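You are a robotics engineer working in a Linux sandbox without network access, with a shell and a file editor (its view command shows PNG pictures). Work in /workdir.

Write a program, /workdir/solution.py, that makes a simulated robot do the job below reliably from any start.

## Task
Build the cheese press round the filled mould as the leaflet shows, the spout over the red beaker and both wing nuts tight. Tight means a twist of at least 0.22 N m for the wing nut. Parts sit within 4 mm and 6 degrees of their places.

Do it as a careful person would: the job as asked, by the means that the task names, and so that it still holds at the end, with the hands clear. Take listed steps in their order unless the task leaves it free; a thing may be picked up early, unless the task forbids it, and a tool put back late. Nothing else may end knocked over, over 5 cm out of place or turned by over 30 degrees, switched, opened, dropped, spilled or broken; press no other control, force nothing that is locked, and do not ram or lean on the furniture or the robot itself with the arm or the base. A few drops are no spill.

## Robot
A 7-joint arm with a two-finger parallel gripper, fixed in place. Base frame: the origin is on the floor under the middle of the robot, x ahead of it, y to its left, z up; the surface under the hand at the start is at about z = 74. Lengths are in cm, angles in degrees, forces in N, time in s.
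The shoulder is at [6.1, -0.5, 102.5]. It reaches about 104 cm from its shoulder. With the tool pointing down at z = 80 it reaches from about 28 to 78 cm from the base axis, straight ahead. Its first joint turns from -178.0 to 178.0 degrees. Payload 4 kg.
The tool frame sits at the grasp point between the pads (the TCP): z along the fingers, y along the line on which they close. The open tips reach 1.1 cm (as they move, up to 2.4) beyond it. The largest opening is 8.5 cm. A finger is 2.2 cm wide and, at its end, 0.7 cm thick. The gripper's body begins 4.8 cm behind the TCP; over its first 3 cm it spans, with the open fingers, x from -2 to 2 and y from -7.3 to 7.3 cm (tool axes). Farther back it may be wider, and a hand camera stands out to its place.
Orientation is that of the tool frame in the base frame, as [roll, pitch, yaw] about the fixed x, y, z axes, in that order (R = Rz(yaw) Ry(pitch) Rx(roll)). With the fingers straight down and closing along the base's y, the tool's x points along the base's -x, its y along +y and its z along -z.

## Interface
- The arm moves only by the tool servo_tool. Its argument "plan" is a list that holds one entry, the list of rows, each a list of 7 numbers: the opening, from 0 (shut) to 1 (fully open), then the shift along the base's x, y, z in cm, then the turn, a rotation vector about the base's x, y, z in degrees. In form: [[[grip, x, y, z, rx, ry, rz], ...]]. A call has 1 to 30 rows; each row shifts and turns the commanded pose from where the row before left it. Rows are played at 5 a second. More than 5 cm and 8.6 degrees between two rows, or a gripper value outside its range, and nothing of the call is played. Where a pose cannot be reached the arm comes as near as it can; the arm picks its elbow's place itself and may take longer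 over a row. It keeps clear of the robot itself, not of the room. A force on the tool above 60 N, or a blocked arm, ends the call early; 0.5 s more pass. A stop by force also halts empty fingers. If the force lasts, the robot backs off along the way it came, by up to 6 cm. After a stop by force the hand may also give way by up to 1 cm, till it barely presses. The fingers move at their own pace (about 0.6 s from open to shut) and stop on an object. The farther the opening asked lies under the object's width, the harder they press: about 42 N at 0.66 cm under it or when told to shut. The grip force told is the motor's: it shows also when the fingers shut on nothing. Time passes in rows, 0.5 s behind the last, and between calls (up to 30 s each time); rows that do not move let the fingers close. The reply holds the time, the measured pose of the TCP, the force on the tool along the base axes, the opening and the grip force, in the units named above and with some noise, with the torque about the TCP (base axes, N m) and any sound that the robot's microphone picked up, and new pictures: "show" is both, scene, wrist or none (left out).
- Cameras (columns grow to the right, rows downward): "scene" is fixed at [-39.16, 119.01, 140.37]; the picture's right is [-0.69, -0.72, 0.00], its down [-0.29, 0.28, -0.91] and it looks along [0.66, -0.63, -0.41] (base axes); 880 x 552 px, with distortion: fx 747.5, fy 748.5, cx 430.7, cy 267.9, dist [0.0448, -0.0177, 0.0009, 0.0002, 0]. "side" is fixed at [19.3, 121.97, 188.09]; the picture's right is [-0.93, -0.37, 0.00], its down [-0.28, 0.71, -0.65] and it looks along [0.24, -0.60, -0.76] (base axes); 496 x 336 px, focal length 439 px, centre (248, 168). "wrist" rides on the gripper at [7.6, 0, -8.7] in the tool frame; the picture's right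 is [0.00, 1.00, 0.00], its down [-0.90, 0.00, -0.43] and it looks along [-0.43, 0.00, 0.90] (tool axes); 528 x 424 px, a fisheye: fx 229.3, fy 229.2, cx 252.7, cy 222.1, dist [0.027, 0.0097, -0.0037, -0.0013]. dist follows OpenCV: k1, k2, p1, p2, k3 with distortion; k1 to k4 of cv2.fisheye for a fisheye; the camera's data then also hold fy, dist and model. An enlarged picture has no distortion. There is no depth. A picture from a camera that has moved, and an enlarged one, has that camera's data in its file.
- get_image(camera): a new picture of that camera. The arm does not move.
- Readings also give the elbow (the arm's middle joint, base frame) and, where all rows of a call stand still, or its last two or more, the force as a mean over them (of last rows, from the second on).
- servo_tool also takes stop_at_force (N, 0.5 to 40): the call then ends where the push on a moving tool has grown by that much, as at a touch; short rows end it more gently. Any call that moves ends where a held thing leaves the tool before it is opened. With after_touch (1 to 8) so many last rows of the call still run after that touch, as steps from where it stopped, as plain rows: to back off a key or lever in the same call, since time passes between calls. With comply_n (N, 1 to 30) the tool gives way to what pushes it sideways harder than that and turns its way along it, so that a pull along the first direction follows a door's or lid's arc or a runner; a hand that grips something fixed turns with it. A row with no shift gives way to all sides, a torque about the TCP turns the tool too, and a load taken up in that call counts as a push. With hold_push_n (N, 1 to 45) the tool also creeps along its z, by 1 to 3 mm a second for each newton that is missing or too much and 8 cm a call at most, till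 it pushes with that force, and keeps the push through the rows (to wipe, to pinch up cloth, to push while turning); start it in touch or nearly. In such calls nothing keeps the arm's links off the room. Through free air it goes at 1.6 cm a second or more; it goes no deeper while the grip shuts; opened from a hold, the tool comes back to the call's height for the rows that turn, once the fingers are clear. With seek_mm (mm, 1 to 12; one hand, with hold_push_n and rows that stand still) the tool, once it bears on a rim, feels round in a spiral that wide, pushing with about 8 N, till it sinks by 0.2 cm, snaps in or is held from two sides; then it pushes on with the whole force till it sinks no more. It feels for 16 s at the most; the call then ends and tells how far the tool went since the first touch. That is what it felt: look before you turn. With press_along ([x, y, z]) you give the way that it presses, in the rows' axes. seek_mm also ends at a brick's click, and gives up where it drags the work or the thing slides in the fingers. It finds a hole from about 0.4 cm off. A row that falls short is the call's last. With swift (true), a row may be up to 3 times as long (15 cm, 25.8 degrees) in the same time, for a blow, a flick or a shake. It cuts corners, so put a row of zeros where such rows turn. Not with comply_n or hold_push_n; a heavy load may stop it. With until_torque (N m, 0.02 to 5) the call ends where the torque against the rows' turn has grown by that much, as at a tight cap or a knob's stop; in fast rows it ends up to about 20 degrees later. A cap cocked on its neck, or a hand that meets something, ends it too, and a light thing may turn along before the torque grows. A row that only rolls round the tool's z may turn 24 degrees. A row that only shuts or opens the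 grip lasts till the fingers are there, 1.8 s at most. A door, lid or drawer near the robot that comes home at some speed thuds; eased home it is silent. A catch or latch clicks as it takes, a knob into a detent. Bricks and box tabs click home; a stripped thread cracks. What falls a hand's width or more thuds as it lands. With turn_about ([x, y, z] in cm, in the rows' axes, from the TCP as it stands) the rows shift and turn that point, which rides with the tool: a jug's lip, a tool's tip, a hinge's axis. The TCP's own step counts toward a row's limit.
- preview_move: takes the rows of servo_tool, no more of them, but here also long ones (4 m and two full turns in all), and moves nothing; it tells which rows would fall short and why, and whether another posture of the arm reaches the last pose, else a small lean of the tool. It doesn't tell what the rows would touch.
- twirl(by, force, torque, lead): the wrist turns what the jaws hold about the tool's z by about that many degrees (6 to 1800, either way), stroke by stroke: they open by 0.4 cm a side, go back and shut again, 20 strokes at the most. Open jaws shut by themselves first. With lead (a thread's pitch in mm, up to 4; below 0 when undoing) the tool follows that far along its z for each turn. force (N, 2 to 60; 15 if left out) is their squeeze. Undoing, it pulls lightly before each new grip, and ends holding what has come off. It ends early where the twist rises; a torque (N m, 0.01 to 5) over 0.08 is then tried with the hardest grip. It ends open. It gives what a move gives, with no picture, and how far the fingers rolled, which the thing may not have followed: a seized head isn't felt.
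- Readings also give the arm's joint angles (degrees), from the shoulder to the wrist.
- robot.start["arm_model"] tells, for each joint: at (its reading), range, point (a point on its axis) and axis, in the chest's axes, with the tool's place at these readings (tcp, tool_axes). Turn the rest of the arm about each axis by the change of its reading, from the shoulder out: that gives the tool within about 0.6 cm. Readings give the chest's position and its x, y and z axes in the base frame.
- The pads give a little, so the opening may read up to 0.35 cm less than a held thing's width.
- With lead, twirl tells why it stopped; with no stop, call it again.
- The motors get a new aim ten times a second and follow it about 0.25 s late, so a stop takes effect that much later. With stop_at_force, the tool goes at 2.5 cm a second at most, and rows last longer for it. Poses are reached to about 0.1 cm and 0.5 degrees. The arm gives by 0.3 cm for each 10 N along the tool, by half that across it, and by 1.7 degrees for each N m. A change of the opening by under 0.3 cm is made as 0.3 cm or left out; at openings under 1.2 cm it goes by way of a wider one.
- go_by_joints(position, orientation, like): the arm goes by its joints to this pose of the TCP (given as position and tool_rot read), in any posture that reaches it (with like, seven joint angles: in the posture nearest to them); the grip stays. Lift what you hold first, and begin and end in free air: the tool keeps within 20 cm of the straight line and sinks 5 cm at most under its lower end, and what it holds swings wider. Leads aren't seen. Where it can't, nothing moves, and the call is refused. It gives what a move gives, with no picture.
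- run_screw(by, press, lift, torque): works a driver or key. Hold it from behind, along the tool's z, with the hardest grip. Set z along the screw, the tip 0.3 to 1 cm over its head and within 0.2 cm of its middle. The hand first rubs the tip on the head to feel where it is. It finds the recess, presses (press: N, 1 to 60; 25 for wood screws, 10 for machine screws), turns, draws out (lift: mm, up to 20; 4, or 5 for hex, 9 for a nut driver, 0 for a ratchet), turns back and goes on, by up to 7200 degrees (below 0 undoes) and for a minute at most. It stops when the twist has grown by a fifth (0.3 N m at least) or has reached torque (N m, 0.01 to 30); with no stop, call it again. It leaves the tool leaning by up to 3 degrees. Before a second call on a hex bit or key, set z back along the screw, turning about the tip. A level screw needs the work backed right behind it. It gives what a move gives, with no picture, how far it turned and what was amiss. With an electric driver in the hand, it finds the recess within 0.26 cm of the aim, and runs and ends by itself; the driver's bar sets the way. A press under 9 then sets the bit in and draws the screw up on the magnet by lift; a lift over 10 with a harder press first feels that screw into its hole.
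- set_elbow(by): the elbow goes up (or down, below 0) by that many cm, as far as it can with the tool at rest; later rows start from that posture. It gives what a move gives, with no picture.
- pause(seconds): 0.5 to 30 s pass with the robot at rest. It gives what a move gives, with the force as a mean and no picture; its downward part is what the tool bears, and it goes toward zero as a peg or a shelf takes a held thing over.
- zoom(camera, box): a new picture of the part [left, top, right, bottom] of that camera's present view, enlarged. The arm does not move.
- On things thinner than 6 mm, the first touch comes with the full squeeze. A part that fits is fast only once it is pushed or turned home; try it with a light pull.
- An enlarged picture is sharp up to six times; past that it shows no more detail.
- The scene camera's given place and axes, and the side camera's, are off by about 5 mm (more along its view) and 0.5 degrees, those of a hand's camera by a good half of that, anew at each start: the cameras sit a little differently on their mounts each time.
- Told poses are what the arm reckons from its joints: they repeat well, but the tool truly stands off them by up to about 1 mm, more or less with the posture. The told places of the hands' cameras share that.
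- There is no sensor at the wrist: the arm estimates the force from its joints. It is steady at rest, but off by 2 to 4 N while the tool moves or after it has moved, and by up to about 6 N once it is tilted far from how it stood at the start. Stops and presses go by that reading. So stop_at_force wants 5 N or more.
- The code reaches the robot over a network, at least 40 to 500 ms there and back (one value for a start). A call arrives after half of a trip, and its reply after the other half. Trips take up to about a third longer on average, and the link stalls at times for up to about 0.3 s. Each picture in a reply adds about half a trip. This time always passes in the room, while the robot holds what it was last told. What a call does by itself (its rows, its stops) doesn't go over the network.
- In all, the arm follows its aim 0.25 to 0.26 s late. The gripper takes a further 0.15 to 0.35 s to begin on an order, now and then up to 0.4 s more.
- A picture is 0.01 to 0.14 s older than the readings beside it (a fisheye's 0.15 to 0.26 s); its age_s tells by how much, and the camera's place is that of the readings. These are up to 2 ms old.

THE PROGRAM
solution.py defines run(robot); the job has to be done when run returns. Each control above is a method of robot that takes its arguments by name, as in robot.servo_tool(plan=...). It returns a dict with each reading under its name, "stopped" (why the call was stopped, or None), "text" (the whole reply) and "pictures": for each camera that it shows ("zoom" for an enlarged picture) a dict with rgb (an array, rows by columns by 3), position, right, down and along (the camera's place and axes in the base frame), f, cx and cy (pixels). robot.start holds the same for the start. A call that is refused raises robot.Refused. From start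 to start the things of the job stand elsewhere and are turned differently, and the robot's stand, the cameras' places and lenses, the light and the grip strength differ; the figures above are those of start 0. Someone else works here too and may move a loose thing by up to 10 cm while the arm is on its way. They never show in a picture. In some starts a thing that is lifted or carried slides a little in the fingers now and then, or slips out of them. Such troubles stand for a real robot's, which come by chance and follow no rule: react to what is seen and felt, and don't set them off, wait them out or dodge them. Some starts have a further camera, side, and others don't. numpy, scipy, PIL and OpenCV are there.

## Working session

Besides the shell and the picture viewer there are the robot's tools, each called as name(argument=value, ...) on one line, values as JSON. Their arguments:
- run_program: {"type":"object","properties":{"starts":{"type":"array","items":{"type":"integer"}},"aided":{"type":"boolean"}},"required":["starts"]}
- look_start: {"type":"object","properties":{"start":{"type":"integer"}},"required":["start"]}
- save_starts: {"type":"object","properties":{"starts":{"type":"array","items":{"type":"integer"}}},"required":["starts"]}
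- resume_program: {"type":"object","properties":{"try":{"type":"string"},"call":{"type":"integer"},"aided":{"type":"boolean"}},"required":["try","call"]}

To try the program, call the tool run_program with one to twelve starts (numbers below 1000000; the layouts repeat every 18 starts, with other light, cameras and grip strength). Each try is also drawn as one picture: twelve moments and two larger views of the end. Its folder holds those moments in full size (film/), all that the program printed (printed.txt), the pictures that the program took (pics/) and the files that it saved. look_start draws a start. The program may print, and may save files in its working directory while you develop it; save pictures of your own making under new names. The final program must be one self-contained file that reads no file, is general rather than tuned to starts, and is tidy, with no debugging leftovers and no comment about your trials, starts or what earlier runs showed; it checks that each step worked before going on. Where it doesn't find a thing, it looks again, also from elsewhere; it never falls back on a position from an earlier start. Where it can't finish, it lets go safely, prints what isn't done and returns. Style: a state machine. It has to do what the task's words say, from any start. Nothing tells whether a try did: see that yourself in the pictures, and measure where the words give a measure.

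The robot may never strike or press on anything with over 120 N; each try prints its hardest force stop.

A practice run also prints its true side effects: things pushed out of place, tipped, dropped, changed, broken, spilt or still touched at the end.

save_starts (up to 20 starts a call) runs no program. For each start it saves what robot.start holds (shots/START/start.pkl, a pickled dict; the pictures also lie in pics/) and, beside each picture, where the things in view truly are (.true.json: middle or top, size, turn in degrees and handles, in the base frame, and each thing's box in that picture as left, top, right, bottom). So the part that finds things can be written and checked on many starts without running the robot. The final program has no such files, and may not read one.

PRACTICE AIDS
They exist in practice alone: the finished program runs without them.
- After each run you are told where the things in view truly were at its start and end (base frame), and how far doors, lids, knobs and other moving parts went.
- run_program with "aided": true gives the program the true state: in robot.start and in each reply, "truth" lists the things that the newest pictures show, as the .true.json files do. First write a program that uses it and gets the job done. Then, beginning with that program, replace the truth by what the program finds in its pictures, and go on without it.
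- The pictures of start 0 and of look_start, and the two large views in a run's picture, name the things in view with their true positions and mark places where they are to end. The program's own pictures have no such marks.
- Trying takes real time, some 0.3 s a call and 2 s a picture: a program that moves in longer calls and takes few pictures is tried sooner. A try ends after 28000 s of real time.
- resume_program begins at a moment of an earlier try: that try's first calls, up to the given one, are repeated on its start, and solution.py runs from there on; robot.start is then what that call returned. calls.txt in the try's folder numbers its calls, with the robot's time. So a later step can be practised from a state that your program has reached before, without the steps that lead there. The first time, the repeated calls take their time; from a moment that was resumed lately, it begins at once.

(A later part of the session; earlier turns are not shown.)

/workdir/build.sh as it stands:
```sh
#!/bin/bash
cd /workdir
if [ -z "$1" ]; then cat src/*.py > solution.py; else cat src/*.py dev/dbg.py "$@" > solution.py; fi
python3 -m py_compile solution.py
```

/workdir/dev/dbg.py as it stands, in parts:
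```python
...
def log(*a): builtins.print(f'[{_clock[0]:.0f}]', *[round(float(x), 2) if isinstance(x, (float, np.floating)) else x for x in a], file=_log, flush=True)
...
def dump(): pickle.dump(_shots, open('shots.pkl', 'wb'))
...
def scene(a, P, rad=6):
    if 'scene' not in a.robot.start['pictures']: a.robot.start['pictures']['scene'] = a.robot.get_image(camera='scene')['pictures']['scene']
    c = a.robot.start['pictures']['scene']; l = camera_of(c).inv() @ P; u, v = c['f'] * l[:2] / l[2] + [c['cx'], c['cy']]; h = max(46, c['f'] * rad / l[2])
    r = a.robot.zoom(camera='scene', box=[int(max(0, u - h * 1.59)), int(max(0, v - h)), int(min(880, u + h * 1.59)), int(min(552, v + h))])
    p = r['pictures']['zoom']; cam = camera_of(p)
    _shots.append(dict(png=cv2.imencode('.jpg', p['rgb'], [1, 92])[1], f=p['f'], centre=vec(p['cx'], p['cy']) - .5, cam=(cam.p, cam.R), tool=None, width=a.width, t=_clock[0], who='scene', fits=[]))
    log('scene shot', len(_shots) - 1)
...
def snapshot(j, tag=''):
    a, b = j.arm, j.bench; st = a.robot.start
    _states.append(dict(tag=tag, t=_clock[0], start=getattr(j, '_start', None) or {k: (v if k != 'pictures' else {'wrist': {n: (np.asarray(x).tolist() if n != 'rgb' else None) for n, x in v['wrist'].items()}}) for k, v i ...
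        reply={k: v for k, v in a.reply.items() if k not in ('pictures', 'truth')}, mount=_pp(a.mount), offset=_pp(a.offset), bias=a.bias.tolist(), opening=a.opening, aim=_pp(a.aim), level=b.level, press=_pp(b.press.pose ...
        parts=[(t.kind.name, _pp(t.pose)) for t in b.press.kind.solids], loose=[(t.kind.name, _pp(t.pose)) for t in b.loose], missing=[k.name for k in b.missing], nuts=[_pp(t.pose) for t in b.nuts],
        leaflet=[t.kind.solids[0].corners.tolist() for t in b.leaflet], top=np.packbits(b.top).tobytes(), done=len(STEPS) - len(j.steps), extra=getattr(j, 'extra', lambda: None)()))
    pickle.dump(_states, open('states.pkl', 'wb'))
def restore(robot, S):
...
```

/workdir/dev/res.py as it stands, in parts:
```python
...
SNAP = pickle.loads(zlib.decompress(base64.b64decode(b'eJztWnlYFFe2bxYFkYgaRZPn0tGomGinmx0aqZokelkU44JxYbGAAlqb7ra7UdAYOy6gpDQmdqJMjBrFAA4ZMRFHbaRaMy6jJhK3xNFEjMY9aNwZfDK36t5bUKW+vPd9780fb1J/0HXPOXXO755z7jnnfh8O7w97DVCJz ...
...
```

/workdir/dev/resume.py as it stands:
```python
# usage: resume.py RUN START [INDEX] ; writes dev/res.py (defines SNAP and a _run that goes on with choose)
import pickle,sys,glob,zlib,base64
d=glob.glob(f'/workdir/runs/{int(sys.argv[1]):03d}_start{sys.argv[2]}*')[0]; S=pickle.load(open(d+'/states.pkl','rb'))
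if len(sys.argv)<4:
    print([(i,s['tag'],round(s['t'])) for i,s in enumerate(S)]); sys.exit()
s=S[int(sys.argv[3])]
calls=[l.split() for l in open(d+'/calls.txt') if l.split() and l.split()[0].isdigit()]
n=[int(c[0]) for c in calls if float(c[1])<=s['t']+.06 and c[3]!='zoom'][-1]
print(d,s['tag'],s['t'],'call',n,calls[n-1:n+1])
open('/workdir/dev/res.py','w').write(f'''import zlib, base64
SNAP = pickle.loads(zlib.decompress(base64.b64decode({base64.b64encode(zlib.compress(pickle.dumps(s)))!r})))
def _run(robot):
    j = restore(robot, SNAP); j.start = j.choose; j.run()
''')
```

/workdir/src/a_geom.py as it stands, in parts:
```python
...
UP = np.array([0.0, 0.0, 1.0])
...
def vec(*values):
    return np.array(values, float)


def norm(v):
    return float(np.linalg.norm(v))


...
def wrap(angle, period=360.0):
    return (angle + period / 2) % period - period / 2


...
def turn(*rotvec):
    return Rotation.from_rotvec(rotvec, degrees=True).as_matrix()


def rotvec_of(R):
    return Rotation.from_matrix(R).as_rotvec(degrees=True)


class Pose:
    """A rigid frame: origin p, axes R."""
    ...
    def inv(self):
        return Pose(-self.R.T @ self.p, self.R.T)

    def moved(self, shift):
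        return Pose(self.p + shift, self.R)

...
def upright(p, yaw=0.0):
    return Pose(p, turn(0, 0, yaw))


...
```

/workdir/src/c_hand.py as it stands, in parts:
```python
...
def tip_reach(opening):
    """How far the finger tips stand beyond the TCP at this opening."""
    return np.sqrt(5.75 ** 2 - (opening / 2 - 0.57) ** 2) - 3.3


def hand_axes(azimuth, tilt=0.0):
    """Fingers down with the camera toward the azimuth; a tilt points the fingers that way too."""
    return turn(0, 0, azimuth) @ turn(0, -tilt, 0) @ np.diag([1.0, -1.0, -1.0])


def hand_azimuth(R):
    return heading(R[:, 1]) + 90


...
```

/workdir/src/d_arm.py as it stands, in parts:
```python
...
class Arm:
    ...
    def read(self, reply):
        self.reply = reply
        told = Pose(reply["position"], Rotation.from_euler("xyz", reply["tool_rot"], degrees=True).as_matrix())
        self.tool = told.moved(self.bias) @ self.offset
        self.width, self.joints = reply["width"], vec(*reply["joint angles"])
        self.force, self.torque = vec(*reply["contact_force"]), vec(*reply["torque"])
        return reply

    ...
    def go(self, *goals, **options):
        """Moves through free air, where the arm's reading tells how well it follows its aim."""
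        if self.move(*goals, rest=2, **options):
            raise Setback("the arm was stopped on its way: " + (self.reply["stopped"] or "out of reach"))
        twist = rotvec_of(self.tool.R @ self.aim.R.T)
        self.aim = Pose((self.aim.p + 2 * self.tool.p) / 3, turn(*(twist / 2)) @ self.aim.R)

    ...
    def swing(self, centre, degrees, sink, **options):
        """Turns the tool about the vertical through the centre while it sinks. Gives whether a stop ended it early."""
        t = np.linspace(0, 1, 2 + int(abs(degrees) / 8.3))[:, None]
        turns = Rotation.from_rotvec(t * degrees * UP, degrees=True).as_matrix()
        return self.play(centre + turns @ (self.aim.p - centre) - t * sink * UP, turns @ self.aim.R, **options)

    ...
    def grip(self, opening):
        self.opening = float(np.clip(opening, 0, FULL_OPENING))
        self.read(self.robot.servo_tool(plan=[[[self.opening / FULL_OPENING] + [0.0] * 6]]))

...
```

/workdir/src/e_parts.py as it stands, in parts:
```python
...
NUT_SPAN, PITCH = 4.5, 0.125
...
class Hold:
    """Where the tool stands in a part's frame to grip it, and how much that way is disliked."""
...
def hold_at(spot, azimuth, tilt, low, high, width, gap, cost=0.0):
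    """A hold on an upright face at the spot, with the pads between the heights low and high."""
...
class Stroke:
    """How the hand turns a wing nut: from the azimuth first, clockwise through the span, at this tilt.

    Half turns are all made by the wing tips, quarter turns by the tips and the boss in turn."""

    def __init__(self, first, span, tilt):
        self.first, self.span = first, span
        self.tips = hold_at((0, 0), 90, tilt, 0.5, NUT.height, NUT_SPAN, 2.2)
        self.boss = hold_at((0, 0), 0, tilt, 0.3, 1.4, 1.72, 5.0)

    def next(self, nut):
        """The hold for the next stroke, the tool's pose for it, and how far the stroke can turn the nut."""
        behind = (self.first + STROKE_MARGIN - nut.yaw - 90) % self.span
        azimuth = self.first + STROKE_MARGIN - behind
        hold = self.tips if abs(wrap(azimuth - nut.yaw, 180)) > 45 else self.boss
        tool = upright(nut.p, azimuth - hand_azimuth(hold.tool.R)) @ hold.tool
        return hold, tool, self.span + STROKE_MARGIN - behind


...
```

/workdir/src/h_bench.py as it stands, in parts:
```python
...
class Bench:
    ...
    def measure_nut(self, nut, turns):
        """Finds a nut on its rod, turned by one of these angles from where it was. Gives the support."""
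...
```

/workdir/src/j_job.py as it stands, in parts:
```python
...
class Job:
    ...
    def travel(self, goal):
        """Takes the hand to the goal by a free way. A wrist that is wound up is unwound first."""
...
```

```bash
cd /workdir; grep -aE " S |BOUT|Trace|Error|SETB|SOUND" runs/020*/log.txt | sed -E 's/ +/ /g; s/off \[[^]]*\] //; s/ dT.*\]//; s/ ln [0-9.]+//' | cut -c1-150 | awk '{n++; if (n<12 || n>38) print}' | awk 'NR<14 || NR%2==0 || /BOUT/' | head -120
```

```text
[726] BOUT 0
[743] S boss [-10.06 0.03 22.89] sup 0.70 slip 0 ang 90/90 w 1.8 1.8 t -0.09 -0.08 -0.09 TW 0.01 dF [ 2.1 0.6 -1.2] 
[752] S tips [-10.06 0.03 22.86] sup 0.68 slip 0 ang 90/91 w 4.47 4.47 t -0.11 -0.10 -0.13 TW 0.03 dF [0.5 0.1 0.2] 
[762] S boss [-10.06 0.03 22.83] sup 0.70 slip 0 ang 90/90 w 1.8 1.8 t -0.09 -0.05 -0.06 TW 0.01 dF [0.1 0.4 0. ] 
[771] S tips [-10.06 0.03 22.8 ] sup 0.67 slip 0 ang 90/90 w 4.47 4.47 t -0.04 -0.10 -0.13 TW 0.03 dF [ 0.5 0.5 -0.1] 
[783] S boss [-10.06 0.03 22.77] sup 0.70 slip -0 ang 90/90 w 1.8 1.8 t -0.08 -0.22 -0.21 TW -0.01 dF [ 2.2 -1.2 -0.7] 
[792] S tips [-10.06 0.03 22.74] sup 0.72 slip -0 ang 90/90 w 4.47 4.47 t -0.22 0.03 0.01 TW 0.02 dF [ 0.6 -0.1 0. ] 
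[804] S boss [-10.06 0.03 22.71] sup 0.69 slip 0 ang 90/91 w 1.8 1.8 t -0.00 -0.10 -0.09 TW -0.00 dF [ 2.8 -1.3 0.1] 
[814] S tips [-10.06 0.03 22.68] sup 0.69 slip -0 ang 90/90 w 4.47 4.47 t -0.11 -0.10 -0.04 TW -0.06 dF [ 2.8 0.7 -0.1] 
[825] S boss [-10.06 0.03 22.64] sup 0.67 slip 0 ang 89/90 w 1.8 1.8 t -0.07 -0.08 -0.16 TW 0.07 dF [ 2.9 -1.2 0.5] 
[835] S tips [-10.06 0.03 22.61] sup 0.71 slip 0 ang 90/90 w 4.47 4.47 t -0.15 -0.05 -0.16 TW 0.11 dF [ 0.2 -3.4 1. ] 
[1163] S boss [-10.05 0.15 22.12] sup 0.70 slip 21 ang 21/21 w 1.8 1.68 t 0.08 -0.12 -0.11 TW -0.01 dF [-2.6 1.5 0.4] 
[1175] S boss [-10.05 0.15 22.12] sup 0.70 slip 21 ang 21/21 w 1.8 1.68 t -0.18 -0.09 -0.08 TW -0.01 dF [-0.6 0.2 0.1] 
[1187] S boss [-10.05 0.15 22.12] sup 0.66 slip 21 ang 21/21 w 1.8 1.68 t -0.11 -0.17 -0.12 TW -0.06 dF [-1.6 -2.7 1. ] 
[1209] S boss [-10.05 0.15 22.12] sup 0.68 slip 21 ang 21/21 w 1.8 1.68 t -0.11 -0.09 -0.08 TW -0.00 dF [-1. -2.2 0.4] 
[1232] S boss [-10.05 0.15 22.12] sup 0.72 slip 21 ang 21/20 w 1.8 1.68 t -0.10 -0.07 -0.10 TW 0.03 dF [0.1 0.1 0.1] 
[1254] S boss [-10.05 0.15 22.12] sup 0.68 slip 21 ang 21/21 w 1.8 1.68 t -0.02 -0.16 -0.15 TW -0.00 dF [-0.3 0.2 0. ] 
[1276] S boss [-10.05 0.15 22.12] sup 0.70 slip 20 ang 21/20 w 1.8 1.68 t -0.11 -0.02 -0.08 TW 0.06 dF [ 0.3 -0.2 0.4] 
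[1299] S boss [-10.05 0.15 22.12] sup 0.66 slip 21 ang 21/21 w 1.8 1.68 t -0.14 -0.18 -0.23 TW 0.05 dF [ 0.3 2. -0.3] 
[1304] BOUT 1
[1322] S tips [ 9.95 0.04 22.28] sup 0.64 slip -0 ang 180/180 w 4.44 4.44 t -0.27 -0.44 -0.03 TW -0.41 dF [-3.7 -2.6 0.7] 
[1340] S tips [ 9.95 0.04 22.21] sup 0.47 slip 42 ang 177/42 w 4.44 3.04 t -0.13 -0.11 -0.13 TW 0.02 dF [-0.3 0.5 -0.1] stopped in row 6: the held thi
[1350] BOUT 2
[1374] S boss [-10.05 0.23 22.12] sup 0.73 slip 21 ang 21/21 w 1.8 1.68 t -0.10 -0.17 -0.14 TW -0.03 dF [-3. 0. -1.7] 
[1397] S boss [-10.05 0.23 22.12] sup 0.68 slip 21 ang 21/21 w 1.8 1.68 t -0.05 -0.06 0.06 TW -0.12 dF [-2.4 0.5 -0.4] 
[1419] S boss [-10.05 0.23 22.12] sup 0.70 slip 21 ang 21/21 w 1.8 1.68 t 0.06 0.05 0.02 TW 0.03 dF [0.1 0.7 0. ] 
[1442] S boss [-10.05 0.23 22.12] sup 0.67 slip 20 ang 21/21 w 1.8 1.68 t -0.26 0.07 0.01 TW 0.06 dF [-1.8 0.5 1.9] 
[1464] S boss [-10.05 0.23 22.12] sup 0.70 slip 21 ang 21/20 w 1.8 1.68 t -0.12 -0.01 -0.07 TW 0.06 dF [-3.1 0.6 -0.8] 
[1487] S boss [-10.05 0.23 22.12] sup 0.65 slip 21 ang 21/20 w 1.8 1.68 t -0.11 -0.10 -0.11 TW 0.01 dF [-2.8 1.2 -0.3] 
[1510] S boss [-10.05 0.23 22.12] sup 0.72 slip 21 ang 21/21 w 1.8 1.68 t -0.10 -0.16 -0.09 TW -0.07 dF [-2.4 0.4 -0.3] 
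[1532] S boss [-10.05 0.23 22.12] sup 0.68 slip 21 ang 21/21 w 1.8 1.68 t -0.02 0.00 -0.00 TW 0.00 dF [-0.8 0.1 0.2] 
[1554] S boss [-10.05 0.23 22.12] sup 0.74 slip 21 ang 21/21 w 1.8 1.68 t -0.09 0.08 0.03 TW 0.05 dF [-0.4 0.1 -0.2] 
[1577] S boss [-10.05 0.23 22.12] sup 0.67 slip 20 ang 21/20 w 1.8 1.68 t -0.02 -0.03 -0.02 TW -0.00 dF [-4.5 0.8 0.5] 
[1600] S boss [-10.05 0.23 22.12] sup 0.73 slip 21 ang 21/20 w 1.8 1.68 t -0.10 -0.07 -0.03 TW -0.04 dF [-1.9 2.9 0.8] 
[1622] S boss [-10.05 0.23 22.12] sup 0.68 slip 20 ang 21/21 w 1.8 1.68 t 0.03 -0.02 -0.03 TW 0.02 dF [-1.8 -0.1 1.9] 
[1645] S boss [-10.05 0.23 22.12] sup 0.71 slip 21 ang 21/20 w 1.8 1.68 t -0.12 -0.06 -0.07 TW 0.00 dF [-0.2 -2.3 0.5] 
[1667] S boss [-10.05 0.23 22.12] sup 0.67 slip 21 ang 21/21 w 1.8 1.68 t -0.04 -0.08 -0.05 TW -0.03 dF [-1.1 0.5 0.8] 
[1690] S boss [-10.05 0.23 22.12] sup 0.66 slip 21 ang 21/20 w 1.8 1.68 t -0.06 -0.10 -0.10 TW -0.01 dF [ 0.7 -0.2 -0.4] 
[1712] S boss [-10.05 0.23 22.12] sup 0.71 slip 21 ang 21/21 w 1.8 1.68 t -0.09 -0.04 -0.05 TW 0.01 dF [-0.3 -0.5 0.2] 
[1734] S boss [-10.05 0.23 22.12] sup 0.65 slip 21 ang 21/21 w 1.8 1.68 t -0.03 -0.12 -0.12 TW -0.00 dF [ 0.4 1.3 -0.4] 
[1739] BOUT 2
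[1754] S tips [ 9.94 0.1 22.21] sup 0.76 slip 38 ang 183/48 w 4.47 3.48 t -0.06 -0.05 -0.06 TW 0.01 dF [-0.2 0.3 0.1] stopped in row 6: the held thing
[1771] S tips [ 9.94 0.1 22.21] sup 0.44 slip 41 ang 176/40 w 4.47 3.04 t -0.07 -0.14 -0.14 TW -0.00 dF [0.3 0.1 0. ] stopped in row 6: the held thing
[1782] BOUT 3
[1805] S boss [-10.07 0.31 22.12] sup 0.68 slip 20 ang 21/21 w 1.8 1.68 t -0.16 -0.09 -0.13 TW 0.04 dF [-3.5 1.6 0.6] 
[1827] S boss [-10.07 0.31 22.12] sup 0.69 slip 21 ang 21/21 w 1.8 1.68 t -0.06 0.01 -0.03 TW 0.05 dF [-0.6 -1. -1.7] 
[1850] S boss [-10.07 0.31 22.12] sup 0.69 slip 21 ang 21/20 w 1.8 1.68 t -0.06 0.12 0.06 TW 0.06 dF [-2.5 0.3 -0.4] 
[1872] S boss [-10.07 0.31 22.12] sup 0.73 slip 21 ang 20/20 w 1.8 1.68 t 0.06 -0.02 -0.05 TW 0.03 dF [-0.2 -0.3 -0.4] 
[1894] S boss [-10.07 0.31 22.12] sup 0.70 slip 20 ang 20/20 w 1.8 1.68 t 0.02 -0.06 -0.09 TW 0.03 dF [-0.7 1.9 0.1] 
[1917] S boss [-10.07 0.31 22.12] sup 0.74 slip 20 ang 21/20 w 1.8 1.68 t 0.02 0.01 0.02 TW -0.01 dF [-4.1 0.5 2. ] 
[1939] S boss [-10.07 0.31 22.12] sup 0.67 slip 20 ang 20/20 w 1.8 1.68 t -0.06 -0.10 -0.05 TW -0.04 dF [-0.3 -0.6 0.7] 
[1962] S boss [-10.07 0.31 22.12] sup 0.71 slip 20 ang 20/20 w 1.8 1.68 t -0.10 -0.01 -0.04 TW 0.02 dF [-0.3 0.3 0.5] 
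[1984] S boss [-10.07 0.31 22.12] sup 0.71 slip 20 ang 21/20 w 1.8 1.68 t -0.10 0.03 -0.10 TW 0.13 dF [0.1 0.2 1.1] 
[2008] S boss [-10.07 0.31 22.12] sup 0.74 slip 20 ang 20/20 w 1.8 1.68 t -0.01 -0.07 -0.03 TW -0.04 dF [ 1.1 -2. -1.7] 
[2031] S boss [-10.07 0.31 22.12] sup 0.71 slip 20 ang 21/21 w 1.8 1.68 t -0.04 -0.08 -0.06 TW -0.02 dF [-3.3 0. -0.3] 
[2054] S boss [-10.07 0.31 22.12] sup 0.68 slip 20 ang 20/20 w 1.8 1.68 t -0.09 -0.19 -0.15 TW -0.04 dF [-0.6 0.1 0.1] 
[2076] S boss [-10.07 0.31 22.12] sup 0.69 slip 20 ang 21/20 w 1.8 1.68 t -0.03 -0.13 -0.13 TW -0.00 dF [-3.3 0.7 1.5] 
[2098] S boss [-10.07 0.31 22.12] sup 0.73 slip 20 ang 20/20 w 1.8 1.68 t -0.10 -0.06 -0.13 TW 0.07 dF [-3.2 0.4 -0.4] 
[2122] S boss [-10.07 0.31 22.12] sup 0.70 slip 20 ang 20/20 w 1.8 1.68 t -0.08 0.06 0.08 TW -0.02 dF [-1.4 -3. 0.5] 
[2144] S boss [-10.07 0.31 22.12] sup 0.71 slip 20 ang 20/21 w 1.8 1.68 t -0.04 -0.24 -0.14 TW -0.10 dF [-2. 0.8 -0.6] 
[2167] S boss [-10.07 0.31 22.12] sup 0.74 slip 20 ang 20/20 w 1.8 1.71 t -0.08 -0.16 -0.10 TW -0.05 dF [-2.8 0.6 0.1] 
[2183] BOUT 3
[2210] S tips [ 9.88 0.16 22.21] sup 0.73 slip 1 ang 181/47 w 4.44 3.13 t -0.09 -0.18 -0.16 TW -0.02 dF [0.4 0. 0.4] stopped in row 6: the held thing 
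[2227] S tips [ 9.88 0.16 22.21] sup 0.46 slip 42 ang 177/42 w 4.47 3.07 t -0.18 -0.14 -0.12 TW -0.02 dF [-0.2 0.1 0.5] stopped in row 6: the held thi
[2238] BOUT 4
[2262] S boss [-10.16 0.42 22.12] sup 0.68 slip 20 ang 20/20 w 1.8 1.68 t -0.14 -0.15 -0.17 TW 0.02 dF [-1.9 -1.2 0.9] 
[2284] S boss [-10.16 0.42 22.12] sup 0.72 slip 20 ang 20/20 w 1.8 1.68 t -0.04 -0.04 -0.05 TW 0.02 dF [-1.7 -0.1 -0.2] 
[2307] S boss [-10.16 0.42 22.12] sup 0.68 slip 20 ang 20/20 w 1.8 1.68 t -0.19 -0.00 -0.02 TW 0.01 dF [-0.1 0. 0. ] 
[2330] S boss [-10.16 0.42 22.12] sup 0.70 slip 20 ang 20/20 w 1.8 1.68 t -0.09 -0.14 -0.18 TW 0.04 dF [-2.3 0.9 0.3] 
[2353] S boss [-10.16 0.42 22.12] sup 0.66 slip 20 ang 20/20 w 1.8 1.68 t -0.14 -0.11 -0.15 TW 0.04 dF [-0.8 -0.7 2.6] 
[2376] S boss [-10.16 0.42 22.12] sup 0.72 slip 20 ang 20/21 w 1.8 1.68 t -0.22 -0.15 -0.17 TW 0.01 dF [-2. 0.5 0. ] 
[2398] S boss [-10.16 0.42 22.12] sup 0.74 slip 21 ang 20/20 w 1.8 1.68 t -0.22 -0.12 -0.13 TW 0.01 dF [0.2 0.4 0.9] 
[2421] S boss [-10.16 0.42 22.12] sup 0.75 slip 20 ang 20/20 w 1.8 1.68 t -0.06 -0.01 -0.03 TW 0.02 dF [-0.9 0.1 -0.4] 
[2444] S boss [-10.16 0.42 22.12] sup 0.68 slip 20 ang 20/20 w 1.8 1.68 t -0.14 0.01 -0.02 TW 0.04 dF [ 0.1 0.6 -0.1] 
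[2467] S boss [-10.16 0.42 22.12] sup 0.70 slip 21 ang 21/21 w 1.8 1.68 t -0.06 -0.14 -0.15 TW 0.00 dF [-0.1 -0.7 0.4] 
[2489] S boss [-10.16 0.42 22.12] sup 0.71 slip 21 ang 21/21 w 1.8 1.68 t -0.24 -0.21 -0.16 TW -0.05 dF [-1.8 0. -0.7] 
[2512] S boss [-10.16 0.42 22.12] sup 0.70 slip 20 ang 20/20 w 1.8 1.68 t -0.03 -0.05 0.00 TW -0.05 dF [-0.7 0. 0. ] 
[2535] S boss [-10.16 0.42 22.12] sup 0.72 slip 20 ang 20/20 w 1.8 1.68 t -0.04 -0.10 -0.10 TW -0.01 dF [-3.4 -0.3 0.2] 
[2557] S boss [-10.16 0.42 22.12] sup 0.71 slip 20 ang 21/21 w 1.8 1.68 t -0.09 -0.10 -0.03 TW -0.08 dF [-3.4 1.6 -0.3] 
[2580] S boss [-10.16 0.42 22.12] sup 0.74 slip 20 ang 20/20 w 1.8 1.68 t -0.08 0.09 -0.01 TW 0.11 dF [-2.2 2.3 1.1] 
[2602] S boss [-10.16 0.42 22.12] sup 0.71 slip 21 ang 21/20 w 1.8 1.68 t -0.06 -0.03 -0.07 TW 0.04 dF [-0.7 -0.2 -0.1] 
[2625] S boss [-10.16 0.42 22.12] sup 0.70 slip 20 ang 20/20 w 1.8 1.68 t -0.10 0.00 -0.07 TW 0.07 dF [-0.3 -0.7 -0.1] 
[2641] BOUT 4
[2664] S tips [ 9.81 0.19 22.22] sup 0.47 slip 44 ang 184/52 w 4.47 3.25 t -0.09 -0.09 -0.11 TW 0.02 dF [ 0.2 -0.3 0.2] stopped in row 7: the held thi
[2681] S tips [ 9.81 0.19 22.21] sup 0.44 slip 42 ang 176/32 w 4.47 3.13 t -0.12 -0.22 -0.25 TW 0.03 dF [ 0.4 -1. 0.1] stopped in row 4: the held thin
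[2692] BOUT 5
[2716] S boss [-10.25 0.5 22.12] sup 0.71 slip 20 ang 20/20 w 1.8 1.68 t -0.05 0.01 -0.00 TW 0.02 dF [-1.3 1.5 0. ] 
[2739] S boss [-10.25 0.5 22.12] sup 0.69 slip 20 ang 20/20 w 1.8 1.68 t -0.06 -0.06 -0.08 TW 0.02 dF [-2.3 0.3 1.6] 
[2762] S boss [-10.25 0.5 22.12] sup 0.68 slip 20 ang 20/20 w 1.8 1.68 t -0.03 -0.07 -0.02 TW -0.04 dF [-3. -1.1 -0.4] 
[2785] S boss [-10.25 0.5 22.12] sup 0.69 slip 20 ang 20/20 w 1.8 1.68 t -0.10 -0.05 -0.04 TW -0.01 dF [-1.1 1.1 1. ] 
[2808] S boss [-10.25 0.5 22.12] sup 0.72 slip 20 ang 20/20 w 1.8 1.68 t -0.04 -0.11 -0.18 TW 0.07 dF [-2.7 1.7 2.5] 
[2830] S boss [-10.25 0.5 22.12] sup 0.67 slip 20 ang 20/20 w 1.8 1.68 t -0.04 -0.04 -0.04 TW 0.00 dF [0.1 0.2 0.2] 
[2853] S boss [-10.25 0.5 22.12] sup 0.70 slip 20 ang 20/20 w 1.8 1.68 t -0.10 -0.06 -0.09 TW 0.04 dF [ 0.1 -0.1 0.2] 
[2876] S boss [-10.25 0.5 22.12] sup 0.71 slip 20 ang 20/20 w 1.8 1.68 t -0.29 -0.09 -0.12 TW 0.03 dF [-0.4 -0.9 -0.1] 
[2898] S boss [-10.25 0.5 22.12] sup 0.75 slip 20 ang 20/20 w 1.8 1.68 t -0.11 -0.21 -0.21 TW 0.00 dF [ 0.2 -1.6 -0.1] 
[2921] S boss [-10.25 0.5 22.12] sup 0.68 slip 21 ang 20/20 w 1.8 1.68 t -0.06 -0.19 -0.16 TW -0.03 dF [-2.8 -1.5 -1.3] 
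[2944] S boss [-10.25 0.5 22.12] sup 0.70 slip 20 ang 20/20 w 1.8 1.68 t -0.13 -0.10 -0.13 TW 0.02 dF [-0.2 0.2 -0.3] 
[2966] S boss [-10.25 0.5 22.12] sup 0.71 slip 20 ang 20/20 w 1.8 1.68 t -0.10 -0.19 -0.15 TW -0.04 dF [-0.5 0.2 0.1] 
[2988] S boss [-10.25 0.5 22.12] sup 0.73 slip 20 ang 20/20 w 1.8 1.68 t -0.02 -0.06 -0.05 TW -0.01 dF [ 0. -0.1 0.1] 
[3011] S boss [-10.25 0.5 22.12] sup 0.70 slip 20 ang 20/20 w 1.8 1.68 t -0.05 -0.12 -0.15 TW 0.03 dF [-2.8 2.2 -1. ] 
[3034] S boss [-10.25 0.5 22.12] sup 0.64 slip 21 ang 20/20 w 1.8 1.68 t -0.21 -0.18 -0.23 TW 0.05 dF [-1.5 0.6 -1.2] 
[3056] S boss [-10.25 0.5 22.12] sup 0.68 slip 20 ang 20/21 w 1.8 1.68 t -0.11 -0.09 -0.13 TW 0.04 dF [ 0.1 -0.1 0.1] 
[3079] S boss [-10.25 0.5 22.12] sup 0.65 slip 20 ang 20/20 w 1.8 1.68 t -0.23 -0.20 -0.25 TW 0.04 dF [-3.7 0.1 0.8] 
[3095] BOUT 5
[3117] S tips [ 9.7 0.29 22.21] sup 0.47 slip 43 ang 180/47 w 4.47 3.51 t -0.19 -0.11 -0.13 TW 0.02 dF [-0.2 0. 0.1] stopped in row 6: the held thing 
[3133] S tips [ 9.7 0.29 22.21] sup 0.44 slip 43 ang 180/45 w 4.47 2.52 t -0.14 -0.10 -0.09 TW -0.01 dF [-0.4 0.2 -0.3] stopped in row 6: the held thi
[3136] BOUT 6
[3148] S boss [-10.35 0.54 22.12] sup 0.71 slip -0 ang 20/20 w 1.8 1.68 t -0.04 -0.03 -0.15 TW 0.13 dF [-4.1 1.3 -0.3] 
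[3170] S boss [-10.35 0.54 22.12] sup 0.70 slip 20 ang 20/20 w 1.8 1.68 t -0.16 -0.08 -0.09 TW 0.01 dF [-3.8 -0.4 -0.2] 
[3192] S boss [-10.35 0.54 22.12] sup 0.71 slip 20 ang 20/20 w 1.8 1.68 t -0.24 -0.21 -0.17 TW -0.04 dF [-2.2 0.7 0.4] 
[3215] S boss [-10.35 0.54 22.12] sup 0.70 slip 20 ang 20/20 w 1.8 1.68 t -0.10 -0.06 -0.19 TW 0.13 dF [-0.4 0.5 -0.7] 
[3238] S boss [-10.35 0.54 22.12] sup 0.69 slip 20 ang 20/20 w 1.8 1.68 t -0.22 -0.12 -0.08 TW -0.04 dF [-1.9 3.5 1.2] 
[3260] S boss [-10.35 0.54 22.12] sup 0.72 slip 21 ang 21/20 w 1.8 1.68 t -0.24 -0.20 -0.25 TW 0.05 dF [-3.1 -0.3 0.9] 
[3284] S boss [-10.35 0.54 22.12] sup 0.67 slip 20 ang 20/20 w 1.8 1.68 t -0.25 -0.21 -0.30 TW 0.10 dF [-0.7 -0.8 1.2] 
[3307] S boss [-10.35 0.54 22.12] sup 0.69 slip 20 ang 20/20 w 1.8 1.68 t -0.20 -0.20 -0.24 TW 0.04 dF [ 1.4 -0.6 0.4] 
[3329] S boss [-10.35 0.54 22.12] sup 0.72 slip 20 ang 20/20 w 1.8 1.68 t -0.11 -0.13 -0.15 TW 0.02 dF [1.6 0.6 0.2] 
[3352] S boss [-10.35 0.54 22.12] sup 0.74 slip 20 ang 20/20 w 1.8 1.68 t -0.27 -0.24 -0.25 TW 0.01 dF [0. 0. 0.1] 
[3374] S boss [-10.35 0.54 22.12] sup 0.66 slip 20 ang 20/20 w 1.8 1.68 t -0.27 -0.21 -0.24 TW 0.02 dF [0.4 0.3 0.1] 
[3397] S boss [-10.35 0.54 22.12] sup 0.68 slip 21 ang 21/21 w 1.8 1.68 t -0.12 -0.15 -0.08 TW -0.06 dF [ 1.5 -1.1 0.6] 
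[3419] S boss [-10.35 0.54 22.12] sup 0.67 slip 20 ang 20/20 w 1.8 1.68 t -0.16 -0.18 -0.22 TW 0.04 dF [-3.5 0.3 -1.6] 
```

```bash
cd /workdir && grep -aE " S |BOUT|Trace|Error|SETB|SOUND" runs/020*/log.txt | sed -E 's/ +/ /g; s/off \[[^]]*\] //; s/ ln [0-9.]+//' | cut -c1-190 | sed -n '19,41p'; grep -a "scene shot" runs/020*/log.txt | tr '\n' ' '; grep -a "left the tool" runs/020*/log.txt | grep -a STOP | head -2; tail -3 runs/020*/log.txt
```

```text
[919] S tips [-10.06 0.03 22.36] sup 0.72 slip 0 ang 90/91 w 4.47 4.47 t -0.01 -0.07 -0.18 TW 0.11 dF [-0.3 -4. 0.6] dT [ 0.22 -0.14 0.04] 
[929] S boss [-10.06 0.03 22.33] sup 0.63 slip -0 ang 90/90 w 1.8 1.8 t -0.08 -0.15 -0.16 TW 0.01 dF [ 1.8 -5.8 -0.3] dT [0.28 0.11 0.09] 
[940] S tips [-10.06 0.03 22.3 ] sup 0.63 slip 1 ang 91/91 w 4.47 4.47 t -0.06 -0.23 -0.32 TW 0.09 dF [-0.7 -3.8 0.6] dT [ 0.18 -0.12 0.04] 
[945] BOUT 0
[963] S tips [ 9.98 0.01 22.9 ] sup 0.74 slip 0 ang 180/180 w 4.44 4.44 t -0.28 -0.15 -0.18 TW 0.03 dF [-0.2 0.3 0.1] dT [ 0. 0.02 -0.03] 
[977] S tips [ 9.98 0.01 22.84] sup 0.68 slip -0 ang 180/180 w 4.44 4.44 t -0.22 -0.20 -0.23 TW 0.03 dF [-0.1 0.2 0. ] dT [ 0.01 0.02 -0.03] 
[991] S tips [ 9.98 0.01 22.78] sup 0.73 slip -1 ang 180/180 w 4.44 4.44 t -0.15 -0.05 -0.07 TW 0.02 dF [ 0.2 -0.1 -0.1] dT [ 0. 0.01 -0.02] 
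[1005] S tips [ 9.98 0.01 22.71] sup 0.70 slip 0 ang 180/180 w 4.44 4.44 t -0.13 -0.22 -0.17 TW -0.05 dF [ 1.6 -0.1 0.9] dT [-0.08 -0.09 0.05] 
[1019] S tips [ 9.98 0.01 22.65] sup 0.70 slip -0 ang 180/180 w 4.44 4.44 t -0.19 -0.02 -0.03 TW 0.01 dF [0.9 0.1 1.3] dT [-0.07 0.2 -0.01] 
[1034] S tips [ 9.98 0.01 22.59] sup 0.70 slip -0 ang 180/180 w 4.44 4.44 t -0.15 -0.23 -0.18 TW -0.05 dF [ 3.2 -1. 1.2] dT [0.03 0.11 0.05] 
[1046] S tips [ 9.98 0.01 22.53] sup 0.70 slip 0 ang 180/180 w 4.44 4.44 t -0.07 -0.08 -0.10 TW 0.02 dF [ 3.6 -1. 1. ] dT [-0.16 0.11 -0.02] 
[1060] S tips [ 9.98 0.01 22.46] sup 0.71 slip -1 ang 179/179 w 4.44 4.44 t -0.11 -0.16 -0.13 TW -0.03 dF [2.7 1.3 0.1] dT [-0.03 -0.02 0.03] 
[1076] S tips [ 9.98 0.01 22.4 ] sup 0.72 slip -0 ang 180/179 w 4.44 4.44 t -0.09 -0.05 -0.11 TW 0.06 dF [-1.1 -0.3 -1.3] dT [ 0.1 -0.12 -0.06] 
[1090] S tips [ 9.98 0.01 22.34] sup 0.64 slip 0 ang 181/180 w 4.44 4.44 t -0.13 -0.13 -0.18 TW 0.05 dF [ 0.1 -0.2 0. ] dT [ 0. 0. -0.05] 
[1095] BOUT 1
[1110] S boss [-10.05 0.15 22.27] sup 0.66 slip 0 ang 90/90 w 1.8 1.8 t -0.07 -0.03 -0.01 TW -0.02 dF [ 3.4 -0.6 -0.9] dT [ 0.05 -0.09 0.09] 
[1120] S tips [-10.05 0.15 22.24] sup 0.66 slip 1 ang 90/91 w 4.47 4.47 t -0.05 0.05 -0.01 TW 0.07 dF [-2.7 -3.4 0.1] dT [ 0.32 -0.05 0.11] 
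[1131] S boss [-10.05 0.15 22.21] sup 0.70 slip -0 ang 90/90 w 1.8 1.8 t -0.06 0.05 -0.10 TW 0.16 dF [ 1.8 -1.2 0.2] dT [ 0.05 -0.13 -0.11] 
[1141] S tips [-10.05 0.15 22.18] sup 0.73 slip 1 ang 91/91 w 4.47 4.47 t -0.10 0.04 -0.10 TW 0.15 dF [ 1.3 -3.2 0.7] dT [ 0.34 -0.11 0.05] 
[1152] S boss [-10.05 0.15 22.14] sup 0.74 slip -0 ang 90/90 w 1.8 1.68 t 0.01 -0.03 -0.06 TW 0.03 dF [-1.9 -2.2 0.2] dT [ 0.13 0.1 -0.01] 
[1163] S boss [-10.05 0.15 22.12] sup 0.70 slip 21 ang 21/21 w 1.8 1.68 t 0.08 -0.12 -0.11 TW -0.01 dF [-2.6 1.5 0.4] dT [0.1 0.04 0.05] 
[1175] S boss [-10.05 0.15 22.12] sup 0.70 slip 21 ang 21/21 w 1.8 1.68 t -0.18 -0.09 -0.08 TW -0.01 dF [-0.6 0.2 0.1] dT [0.1 0. 0.06] 
[1187] S boss [-10.05 0.15 22.12] sup 0.66 slip 21 ang 21/21 w 1.8 1.68 t -0.11 -0.17 -0.12 TW -0.06 dF [-1.6 -2.7 1. ] dT [0. 0.04 0.05] 
[726] scene shot 18 [1095] scene shot 51 [1350] scene shot 76 [1782] scene shot 117 [2238] scene shot 160 [2692] scene shot 203 [3136] scene shot 245 [3581] scene shot 287 [4034] scene shot 330 [4458] scene shot 369 [1331]   STOP stopped in row 6: the held thing left the tool; the commanded pose is now the measured one [] [  4.3  37.7 -21.6  66.   13.1  78.9  30.5]
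[1338]   STOP stopped in row 6: the held thing left the tool; the commanded pose is now the measured one [] [  4.7  37.5 -20.8  65.9  12.6  78.8  30.3]
[4455] S tips [ 9.46  0.43 22.21] off [0. 0.] ln 0.9 sup 0.38 slip 37 ang 159/124 w 2.99 3.16 t -0.23 -0.18 -0.17 TW -0.01 dF [4.9 1.8 0.5] dT [-0.08  0.    0.01] stopped in row 18: the torque grew by the amount asked; the commanded pose is now the measured one
[4458] scene shot 369
[4458] cpu 59.89
```

```bash
cd /workdir
python3 - <<'E'
p='/workdir/src/e_parts.py'; s=open(p).read()
s=s.replace('''    Half turns are all made by the wing tips, quarter turns by the tips and the boss in turn."""
''','''    Half turns are all made by the wing tips; quarter turns by the tips and by one wing's faces in turn."""
''').replace('''        self.boss = hold_at((0, 0), 0, tilt, 0.3, 1.4, 1.72, 5.0)
''','''        axes = hand_axes(0, tilt)
        self.faces = Hold(Pose(vec(-0.9, 0, 1.4) - axes @ vec(0.45, 0, tip_reach(0.4) + 0.2), axes), 0.4, 6.3, 0)
''').replace("else self.boss","else self.faces")
open(p,'w').write(s)
E
python3 dev/resume.py 20 2; python3 dev/resume.py 20 2 6
cat > dev/e9.py <<'E'
def follow_nut(b, nut, turns, centre):
    pose, sup = b.measure_nut(nut, turns); slip = wrap(pose.yaw - nut.pose.yaw, 180)
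    p = (pose.p if centre else nut.pose.p) * [1, 1, 0] + (nut.pose.p[2] + PITCH * slip / 360) * UP
    nut.pose = upright(p, pose.yaw); return sup, slip
def bout(j, nut, zslow, step, most):
    a, b = j.arm, j.bench
    stroke = b.stroke(b.press.pose @ ((b.press.pose.inv() @ nut.pose.p) * [1, 1, 0] + 22.9 * UP), nut); hold, tool, angle = stroke.next(nut.pose); j.part = nut
    a.grip(hold.opening); j.travel(tool.moved(3.5 * UP)); follow_nut(b, nut, range(-20, 21, 4), True)
    hold, tool, angle = stroke.next(nut.pose); a.go(tool, step=1.2); high = 0
    for k in range(most):
        sup, slip = follow_nut(b, nut, range(-12, 45, 4), not k)
        hold, tool, angle = stroke.next(nut.pose)
        if nut.pose.p[2] - b.level < zslow: angle = min(angle, step if not high else 5)
        if norm(tool.p - a.aim.p) > 0.05 or norm(rotvec_of(tool.R @ a.aim.R.T)) > 2: a.go(tool, degrees=14, swift=True)
        a.grip(hold.width - 1); w = a.width; T0 = a.torque; az0 = hand_azimuth(a.tool.R)
        stopped = a.swing(nut.pose.p, -angle, PITCH * angle / 360, rest=3, until_torque=0.8)
        why = a.reply['stopped']; F1 = a.force; T1 = a.torque; w1 = a.width
        turned = angle - wrap(hand_azimuth(a.tool.R) - az0 + angle)
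        a.grip(hold.opening); dF, dT = F1 - a.force, T1 - a.torque
        tw = dT[2] + np.cross(a.tool.p - nut.pose.p, dF)[2] / 100
        log('S', 'tips' if hold is stroke.tips else 'face', f'z {nut.pose.p[2]-b.level:.3f} sup {sup:.2f} slip {slip:.0f} ang {angle:.0f}/{turned:.1f} w {w} {w1} TW {tw:.2f} tz {-dT @ a.tool.R[:,2]:.2f} grow {(T1-T0)[2]:.2f}', 'dF', dF.round(1), (why or '')[:40])
        nut.pose = upright(nut.pose.p - PITCH * turned / 360 * UP, nut.pose.yaw - turned)
        if tw > .3 or high or stopped: high += 1
        if high > 5 or tw > .7: break
        hold, tool, angle = stroke.next(nut.pose)
        if norm(rotvec_of(tool.R @ a.aim.R.T)) > 20: a.go(tool, degrees=14, swift=True)
    a.go(a.aim.moved(3.5 * UP), step=1.2)
def _run(robot):
    j = restore(robot, SNAP); a, b = j.arm, j.bench
    log('near'); bout(j, b.nuts[1], 23, 15, 26); dump()
    log('far'); bout(j, b.nuts[0], 22.17, 15, 30); dump()
    log('near'); bout(j, b.nuts[1], 23, 5, 3)
    scene(a, b.press.pose.p + 19 * UP, 13); snapshot(j, 'tight')
E
./build.sh dev/res.py dev/e9.py
```

```text
[(0, 'wing nut', 577), (1, 'wing nut', 612), (2, 'wing nut', 653), (3, 'wing nut', 688), (4, 'end', 726), (5, 'started', 726), (6, 'bout0', 1095), (7, 'bout1', 1350), (8, 'bout2', 1782), (9, 'bout3', 2238), (10, 'bout4', 2692), (11, 'bout5', 3136), (12, 'bout6', 3581), (13, 'bout7', 4034), (14, 'bout8', 4458)]
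/workdir/runs/020_start2 bout0 1095.3 call 636 [['636', '1095.3', 's', 'servo_tool'], ['637', '1095.5', 's', 'zoom']]
```

resume_program(try="020_start2", call=636)

```text
start 2: the program ran to its end; ended at 1400 s after 207 calls; force stops 0; side effects: none; picture: runs/021_start2/film.png
truly, at the start (base frame, cm): cheese press base middle [68.6, 19.6, 85.6], turned -173.0 degrees; whey beaker middle [67.9, 67.8, 75.8], turned 55.0 degrees; whey pan middle [72.5, 50.1, 75.1], turned -64.0 degrees; draining plate middle [48.8, 64.2, 76.1], turned -135.0 degrees; filled cheese mould middle [49.9, 43.3, 77.3], turned -32.0 degrees; cheese follower middle [88.3, -12.4, 75.8], turned 0.0 degrees; pusher block middle [48.1, 6.9, 75.7], turned 90.0 degrees; pressure bar middle [59.8, 0.4, 74.9], turned 0.0 degrees; top bar middle [59.0, -5.5, 74.8], turned -1.0 degrees; gauge rod middle [58.5, -17.8, 79.4], turned -93.0 degrees; spring cup middle [72.8, -29.2, 74.6], turned 165.0 degrees; press spring middle [41.1, -5.0, 75.8], turned -86.0 degrees; thick washer middle [57.5, -11.6, 74.4], turned -42.0 degrees; spring cup middle [77.2, -12.7, 74.6], turned 158.0 degrees; press spring middle [48.3, -13.3, 75.8], turned -48.0 degrees; thick washer middle [50.2, -21.3, 74.4], turned 138.0 degrees
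truly, at the end (base frame, cm): cheese press base middle [68.6, 19.4, 85.6], turned -174.0 degrees; whey beaker middle [67.7, 27.7, 76.7], turned -60.0 degrees; whey pan middle [68.8, 17.4, 79.4], turned -172.0 degrees; draining plate middle [69.0, 15.7, 80.7], turned -174.0 degrees; filled cheese mould middle [69.0, 15.7, 82.6], turned -55.0 degrees; cheese follower middle [69.0, 15.7, 85.3], turned 51.0 degrees; pusher block middle [69.0, 15.8, 86.4], turned 10.0 degrees; pressure bar middle [69.1, 15.7, 89.0], turned 7.0 degrees; top bar middle [69.1, 15.6, 94.6], turned 6.0 degrees; gauge rod middle [58.5, -17.8, 79.4], turned -93.0 degrees; spring cup middle [79.0, 16.8, 90.5], turned 175.0 degrees; press spring middle [59.2, 14.5, 91.9], turned 34.0 degrees; thick washer middle [79.0, 16.8, 95.8], turned 32.0 degrees; spring cup middle [59.2, 14.5, 90.4], turned -163.0 degrees; press spring middle [78.9, 16.9, 92.0], turned 54.0 degrees; thick washer middle [59.1, 14.5, 95.7], turned 115.0 degrees
```

```bash
cd /workdir; grep -aE " S |near|far|Trace|Error|SETB|SOUND" runs/021*/log.txt | sed -E 's/ +/ /g' | cut -c1-170
```

```text
[1095] near
[1109] S tips z 22.285 sup 0.65 slip -0 ang 15/15.1 w 4.44 4.44 TW 0.08 tz 0.08 grow -0.07 dF [-0.6 -1.8 0.7] 
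[1115] S tips z 22.280 sup 0.69 slip 0 ang 15/15.1 w 4.44 4.44 TW 0.01 tz 0.01 grow 0.03 dF [-1.8 1.2 -0.2] 
[1121] S tips z 22.275 sup 0.69 slip 0 ang 15/14.7 w 4.44 4.44 TW 0.05 tz 0.05 grow 0.08 dF [-1.9 1.8 1.6] 
[1127] S tips z 22.270 sup 0.60 slip 1 ang 15/15.0 w 4.47 4.47 TW 0.08 tz 0.08 grow 0.06 dF [-2.3 1.3 0.5] 
[1133] S tips z 22.265 sup 0.63 slip -0 ang 15/15.0 w 4.44 4.44 TW 0.03 tz 0.03 grow 0.22 dF [-2.7 1. 1.9] 
[1139] S tips z 22.259 sup 0.65 slip -0 ang 15/14.9 w 4.44 4.44 TW -0.04 tz -0.04 grow -0.04 dF [0. 0.1 0.1] 
[1145] S tips z 22.254 sup 0.66 slip -1 ang 15/14.7 w 4.44 4.44 TW 0.01 tz 0.01 grow -0.05 dF [-0.3 0.7 1.7] 
[1149] S tips z 22.249 sup 0.68 slip -1 ang 15/14.7 w 4.44 4.44 TW 0.01 tz 0.01 grow 0.03 dF [-1.4 0.2 -0.4] 
[1155] S tips z 22.244 sup 0.67 slip 0 ang 15/14.7 w 4.44 4.44 TW 0.02 tz 0.02 grow -0.17 dF [ 1.7 -0.4 -0.4] 
[1162] S tips z 22.239 sup 0.68 slip 0 ang 15/14.9 w 4.44 4.44 TW 0.01 tz 0.01 grow 0.05 dF [ 0.3 -0.1 0. ] 
[1168] S tips z 22.233 sup 0.62 slip -1 ang 15/14.9 w 4.47 4.47 TW 0.00 tz -0.00 grow 0.11 dF [-0.8 -0.3 0.1] 
[1172] S tips z 22.228 sup 0.68 slip 1 ang 15/14.9 w 4.47 4.47 TW -0.01 tz -0.01 grow -0.03 dF [ 0. -0.1 0. ] 
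[1183] S tips z 22.223 sup 0.70 slip 1 ang 15/14.6 w 4.44 4.44 TW 0.01 tz 0.01 grow 0.09 dF [ 0.1 0. -0.1] 
[1187] S tips z 22.218 sup 0.67 slip 0 ang 15/14.9 w 4.44 4.44 TW 0.01 tz 0.01 grow 0.08 dF [-0.1 0. 0.1] 
[1192] S tips z 22.213 sup 0.66 slip -0 ang 15/14.7 w 4.44 4.44 TW 0.04 tz 0.04 grow -0.05 dF [0.3 0.2 0. ] 
[1197] S tips z 22.208 sup 0.67 slip -0 ang 15/15.1 w 4.44 4.44 TW 0.02 tz 0.02 grow 0.02 dF [ 0. -0.2 0. ] 
[1202] S tips z 22.203 sup 0.66 slip 0 ang 15/14.8 w 4.44 4.44 TW 0.00 tz -0.00 grow 0.08 dF [0. 0. 0.1] 
[1206] S tips z 22.198 sup 0.61 slip 0 ang 15/15.1 w 4.44 4.44 TW 0.03 tz 0.03 grow -0.03 dF [ 0.3 -0.2 0. ] 
[1211] S tips z 22.192 sup 0.70 slip -1 ang 15/14.9 w 4.44 4.44 TW 0.03 tz 0.03 grow 0.04 dF [ 0.1 -0.3 0. ] 
[1215] S tips z 22.187 sup 0.65 slip 1 ang 15/15.3 w 4.44 4.44 TW 0.11 tz 0.11 grow 0.14 dF [-1.5 0. 0.5] 
[1220] S tips z 22.182 sup 0.69 slip 0 ang 15/14.7 w 4.44 4.44 TW 0.14 tz 0.14 grow 0.06 dF [-1.3 -3.2 1.5] 
[1225] S tips z 22.177 sup 0.65 slip -0 ang 15/14.9 w 4.44 4.44 TW 0.01 tz 0.01 grow 0.01 dF [-1.7 -1. 2.3] 
[1231] S tips z 22.171 sup 0.69 slip -0 ang 15/14.7 w 4.47 4.47 TW 0.04 tz 0.04 grow 0.08 dF [-2.4 -1.9 0.4] 
[1238] S tips z 22.166 sup 0.69 slip 1 ang 15/14.6 w 4.44 4.47 TW 0.33 tz 0.33 grow 0.44 dF [-0.7 -0.5 -0.7] 
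[1250] S tips z 22.165 sup 0.70 slip 9 ang 5/4.5 w 4.44 4.47 TW 0.55 tz 0.55 grow 0.50 dF [0.1 0.6 2. ] 
[1263] S tips z 22.164 sup 0.73 slip 4 ang 5/4.1 w 4.44 4.47 TW 0.47 tz 0.47 grow 0.49 dF [-1.5 -1.5 2.1] 
[1268] far
[1283] S face z 22.278 sup 0.75 slip 0 ang 90/90.2 w 0.43 0.43 TW 0.17 tz 0.06 grow 0.29 dF [ 0.4 -4.4 -0.2] 
[1292] S tips z 22.247 sup 0.73 slip 1 ang 91/90.8 w 4.47 4.47 TW 0.18 tz -0.05 grow 0.30 dF [-4.4 -1.5 -0.1] 
[1304] S face z 22.215 sup 0.69 slip -0 ang 90/89.6 w 0.43 0.49 TW 0.29 tz 0.17 grow 0.43 dF [ 2.5 -3. 0.8] 
[1313] S tips z 22.184 sup 0.77 slip 1 ang 91/46.1 w 4.47 3.57 TW 0.04 tz 0.02 grow 0.10 dF [ 0. -0.3 0.1] stopped in row 7: the held thing left th
[1320] S tips z 22.183 sup 0.49 slip 41 ang 87/53.1 w 4.44 3.28 TW 0.10 tz -0.00 grow 0.06 dF [ 0.7 -1.2 -0.2] stopped in row 7: the held thing left th
[1327] S tips z 22.178 sup 0.45 slip 41 ang 75/31.0 w 4.41 3.57 TW 0.06 tz -0.03 grow 0.01 dF [-0.1 -0.5 -0.6] stopped in row 4: the held thing left th
[1334] S tips z 22.183 sup 0.48 slip 43 ang 87/41.6 w 4.44 3.25 TW 0.01 tz -0.01 grow 0.23 dF [ 0.1 -0.1 -0.2] stopped in row 6: the held thing left th
[1341] S tips z 22.183 sup 0.39 slip 44 ang 89/39.5 w 4.41 3.48 TW 0.00 tz -0.00 grow 0.02 dF [ 0. -0.2 -0.4] stopped in row 5: the held thing left th
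[1347] S tips z 22.182 sup 0.46 slip 36 ang 85/19.6 w 4.29 3.45 TW -0.01 tz -0.00 grow -0.09 dF [ 0. 0.2 -0.1] stopped in row 3: the held thing left th
[1349] near
[1369] S tips z 22.165 sup 0.68 slip 0 ang 5/3.8 w 4.44 4.47 TW 0.60 tz 0.60 grow 0.60 dF [-0.5 -0.9 1.6] 
[1381] S tips z 22.164 sup 0.73 slip 4 ang 5/3.9 w 4.44 4.47 TW 0.54 tz 0.54 grow 0.54 dF [-0.5 -2.1 3.1] 
[1394] S tips z 22.164 sup 0.75 slip 4 ang 5/4.1 w 4.44 4.47 TW 0.60 tz 0.60 grow 0.51 dF [ 0. -0.8 0.5] 
```

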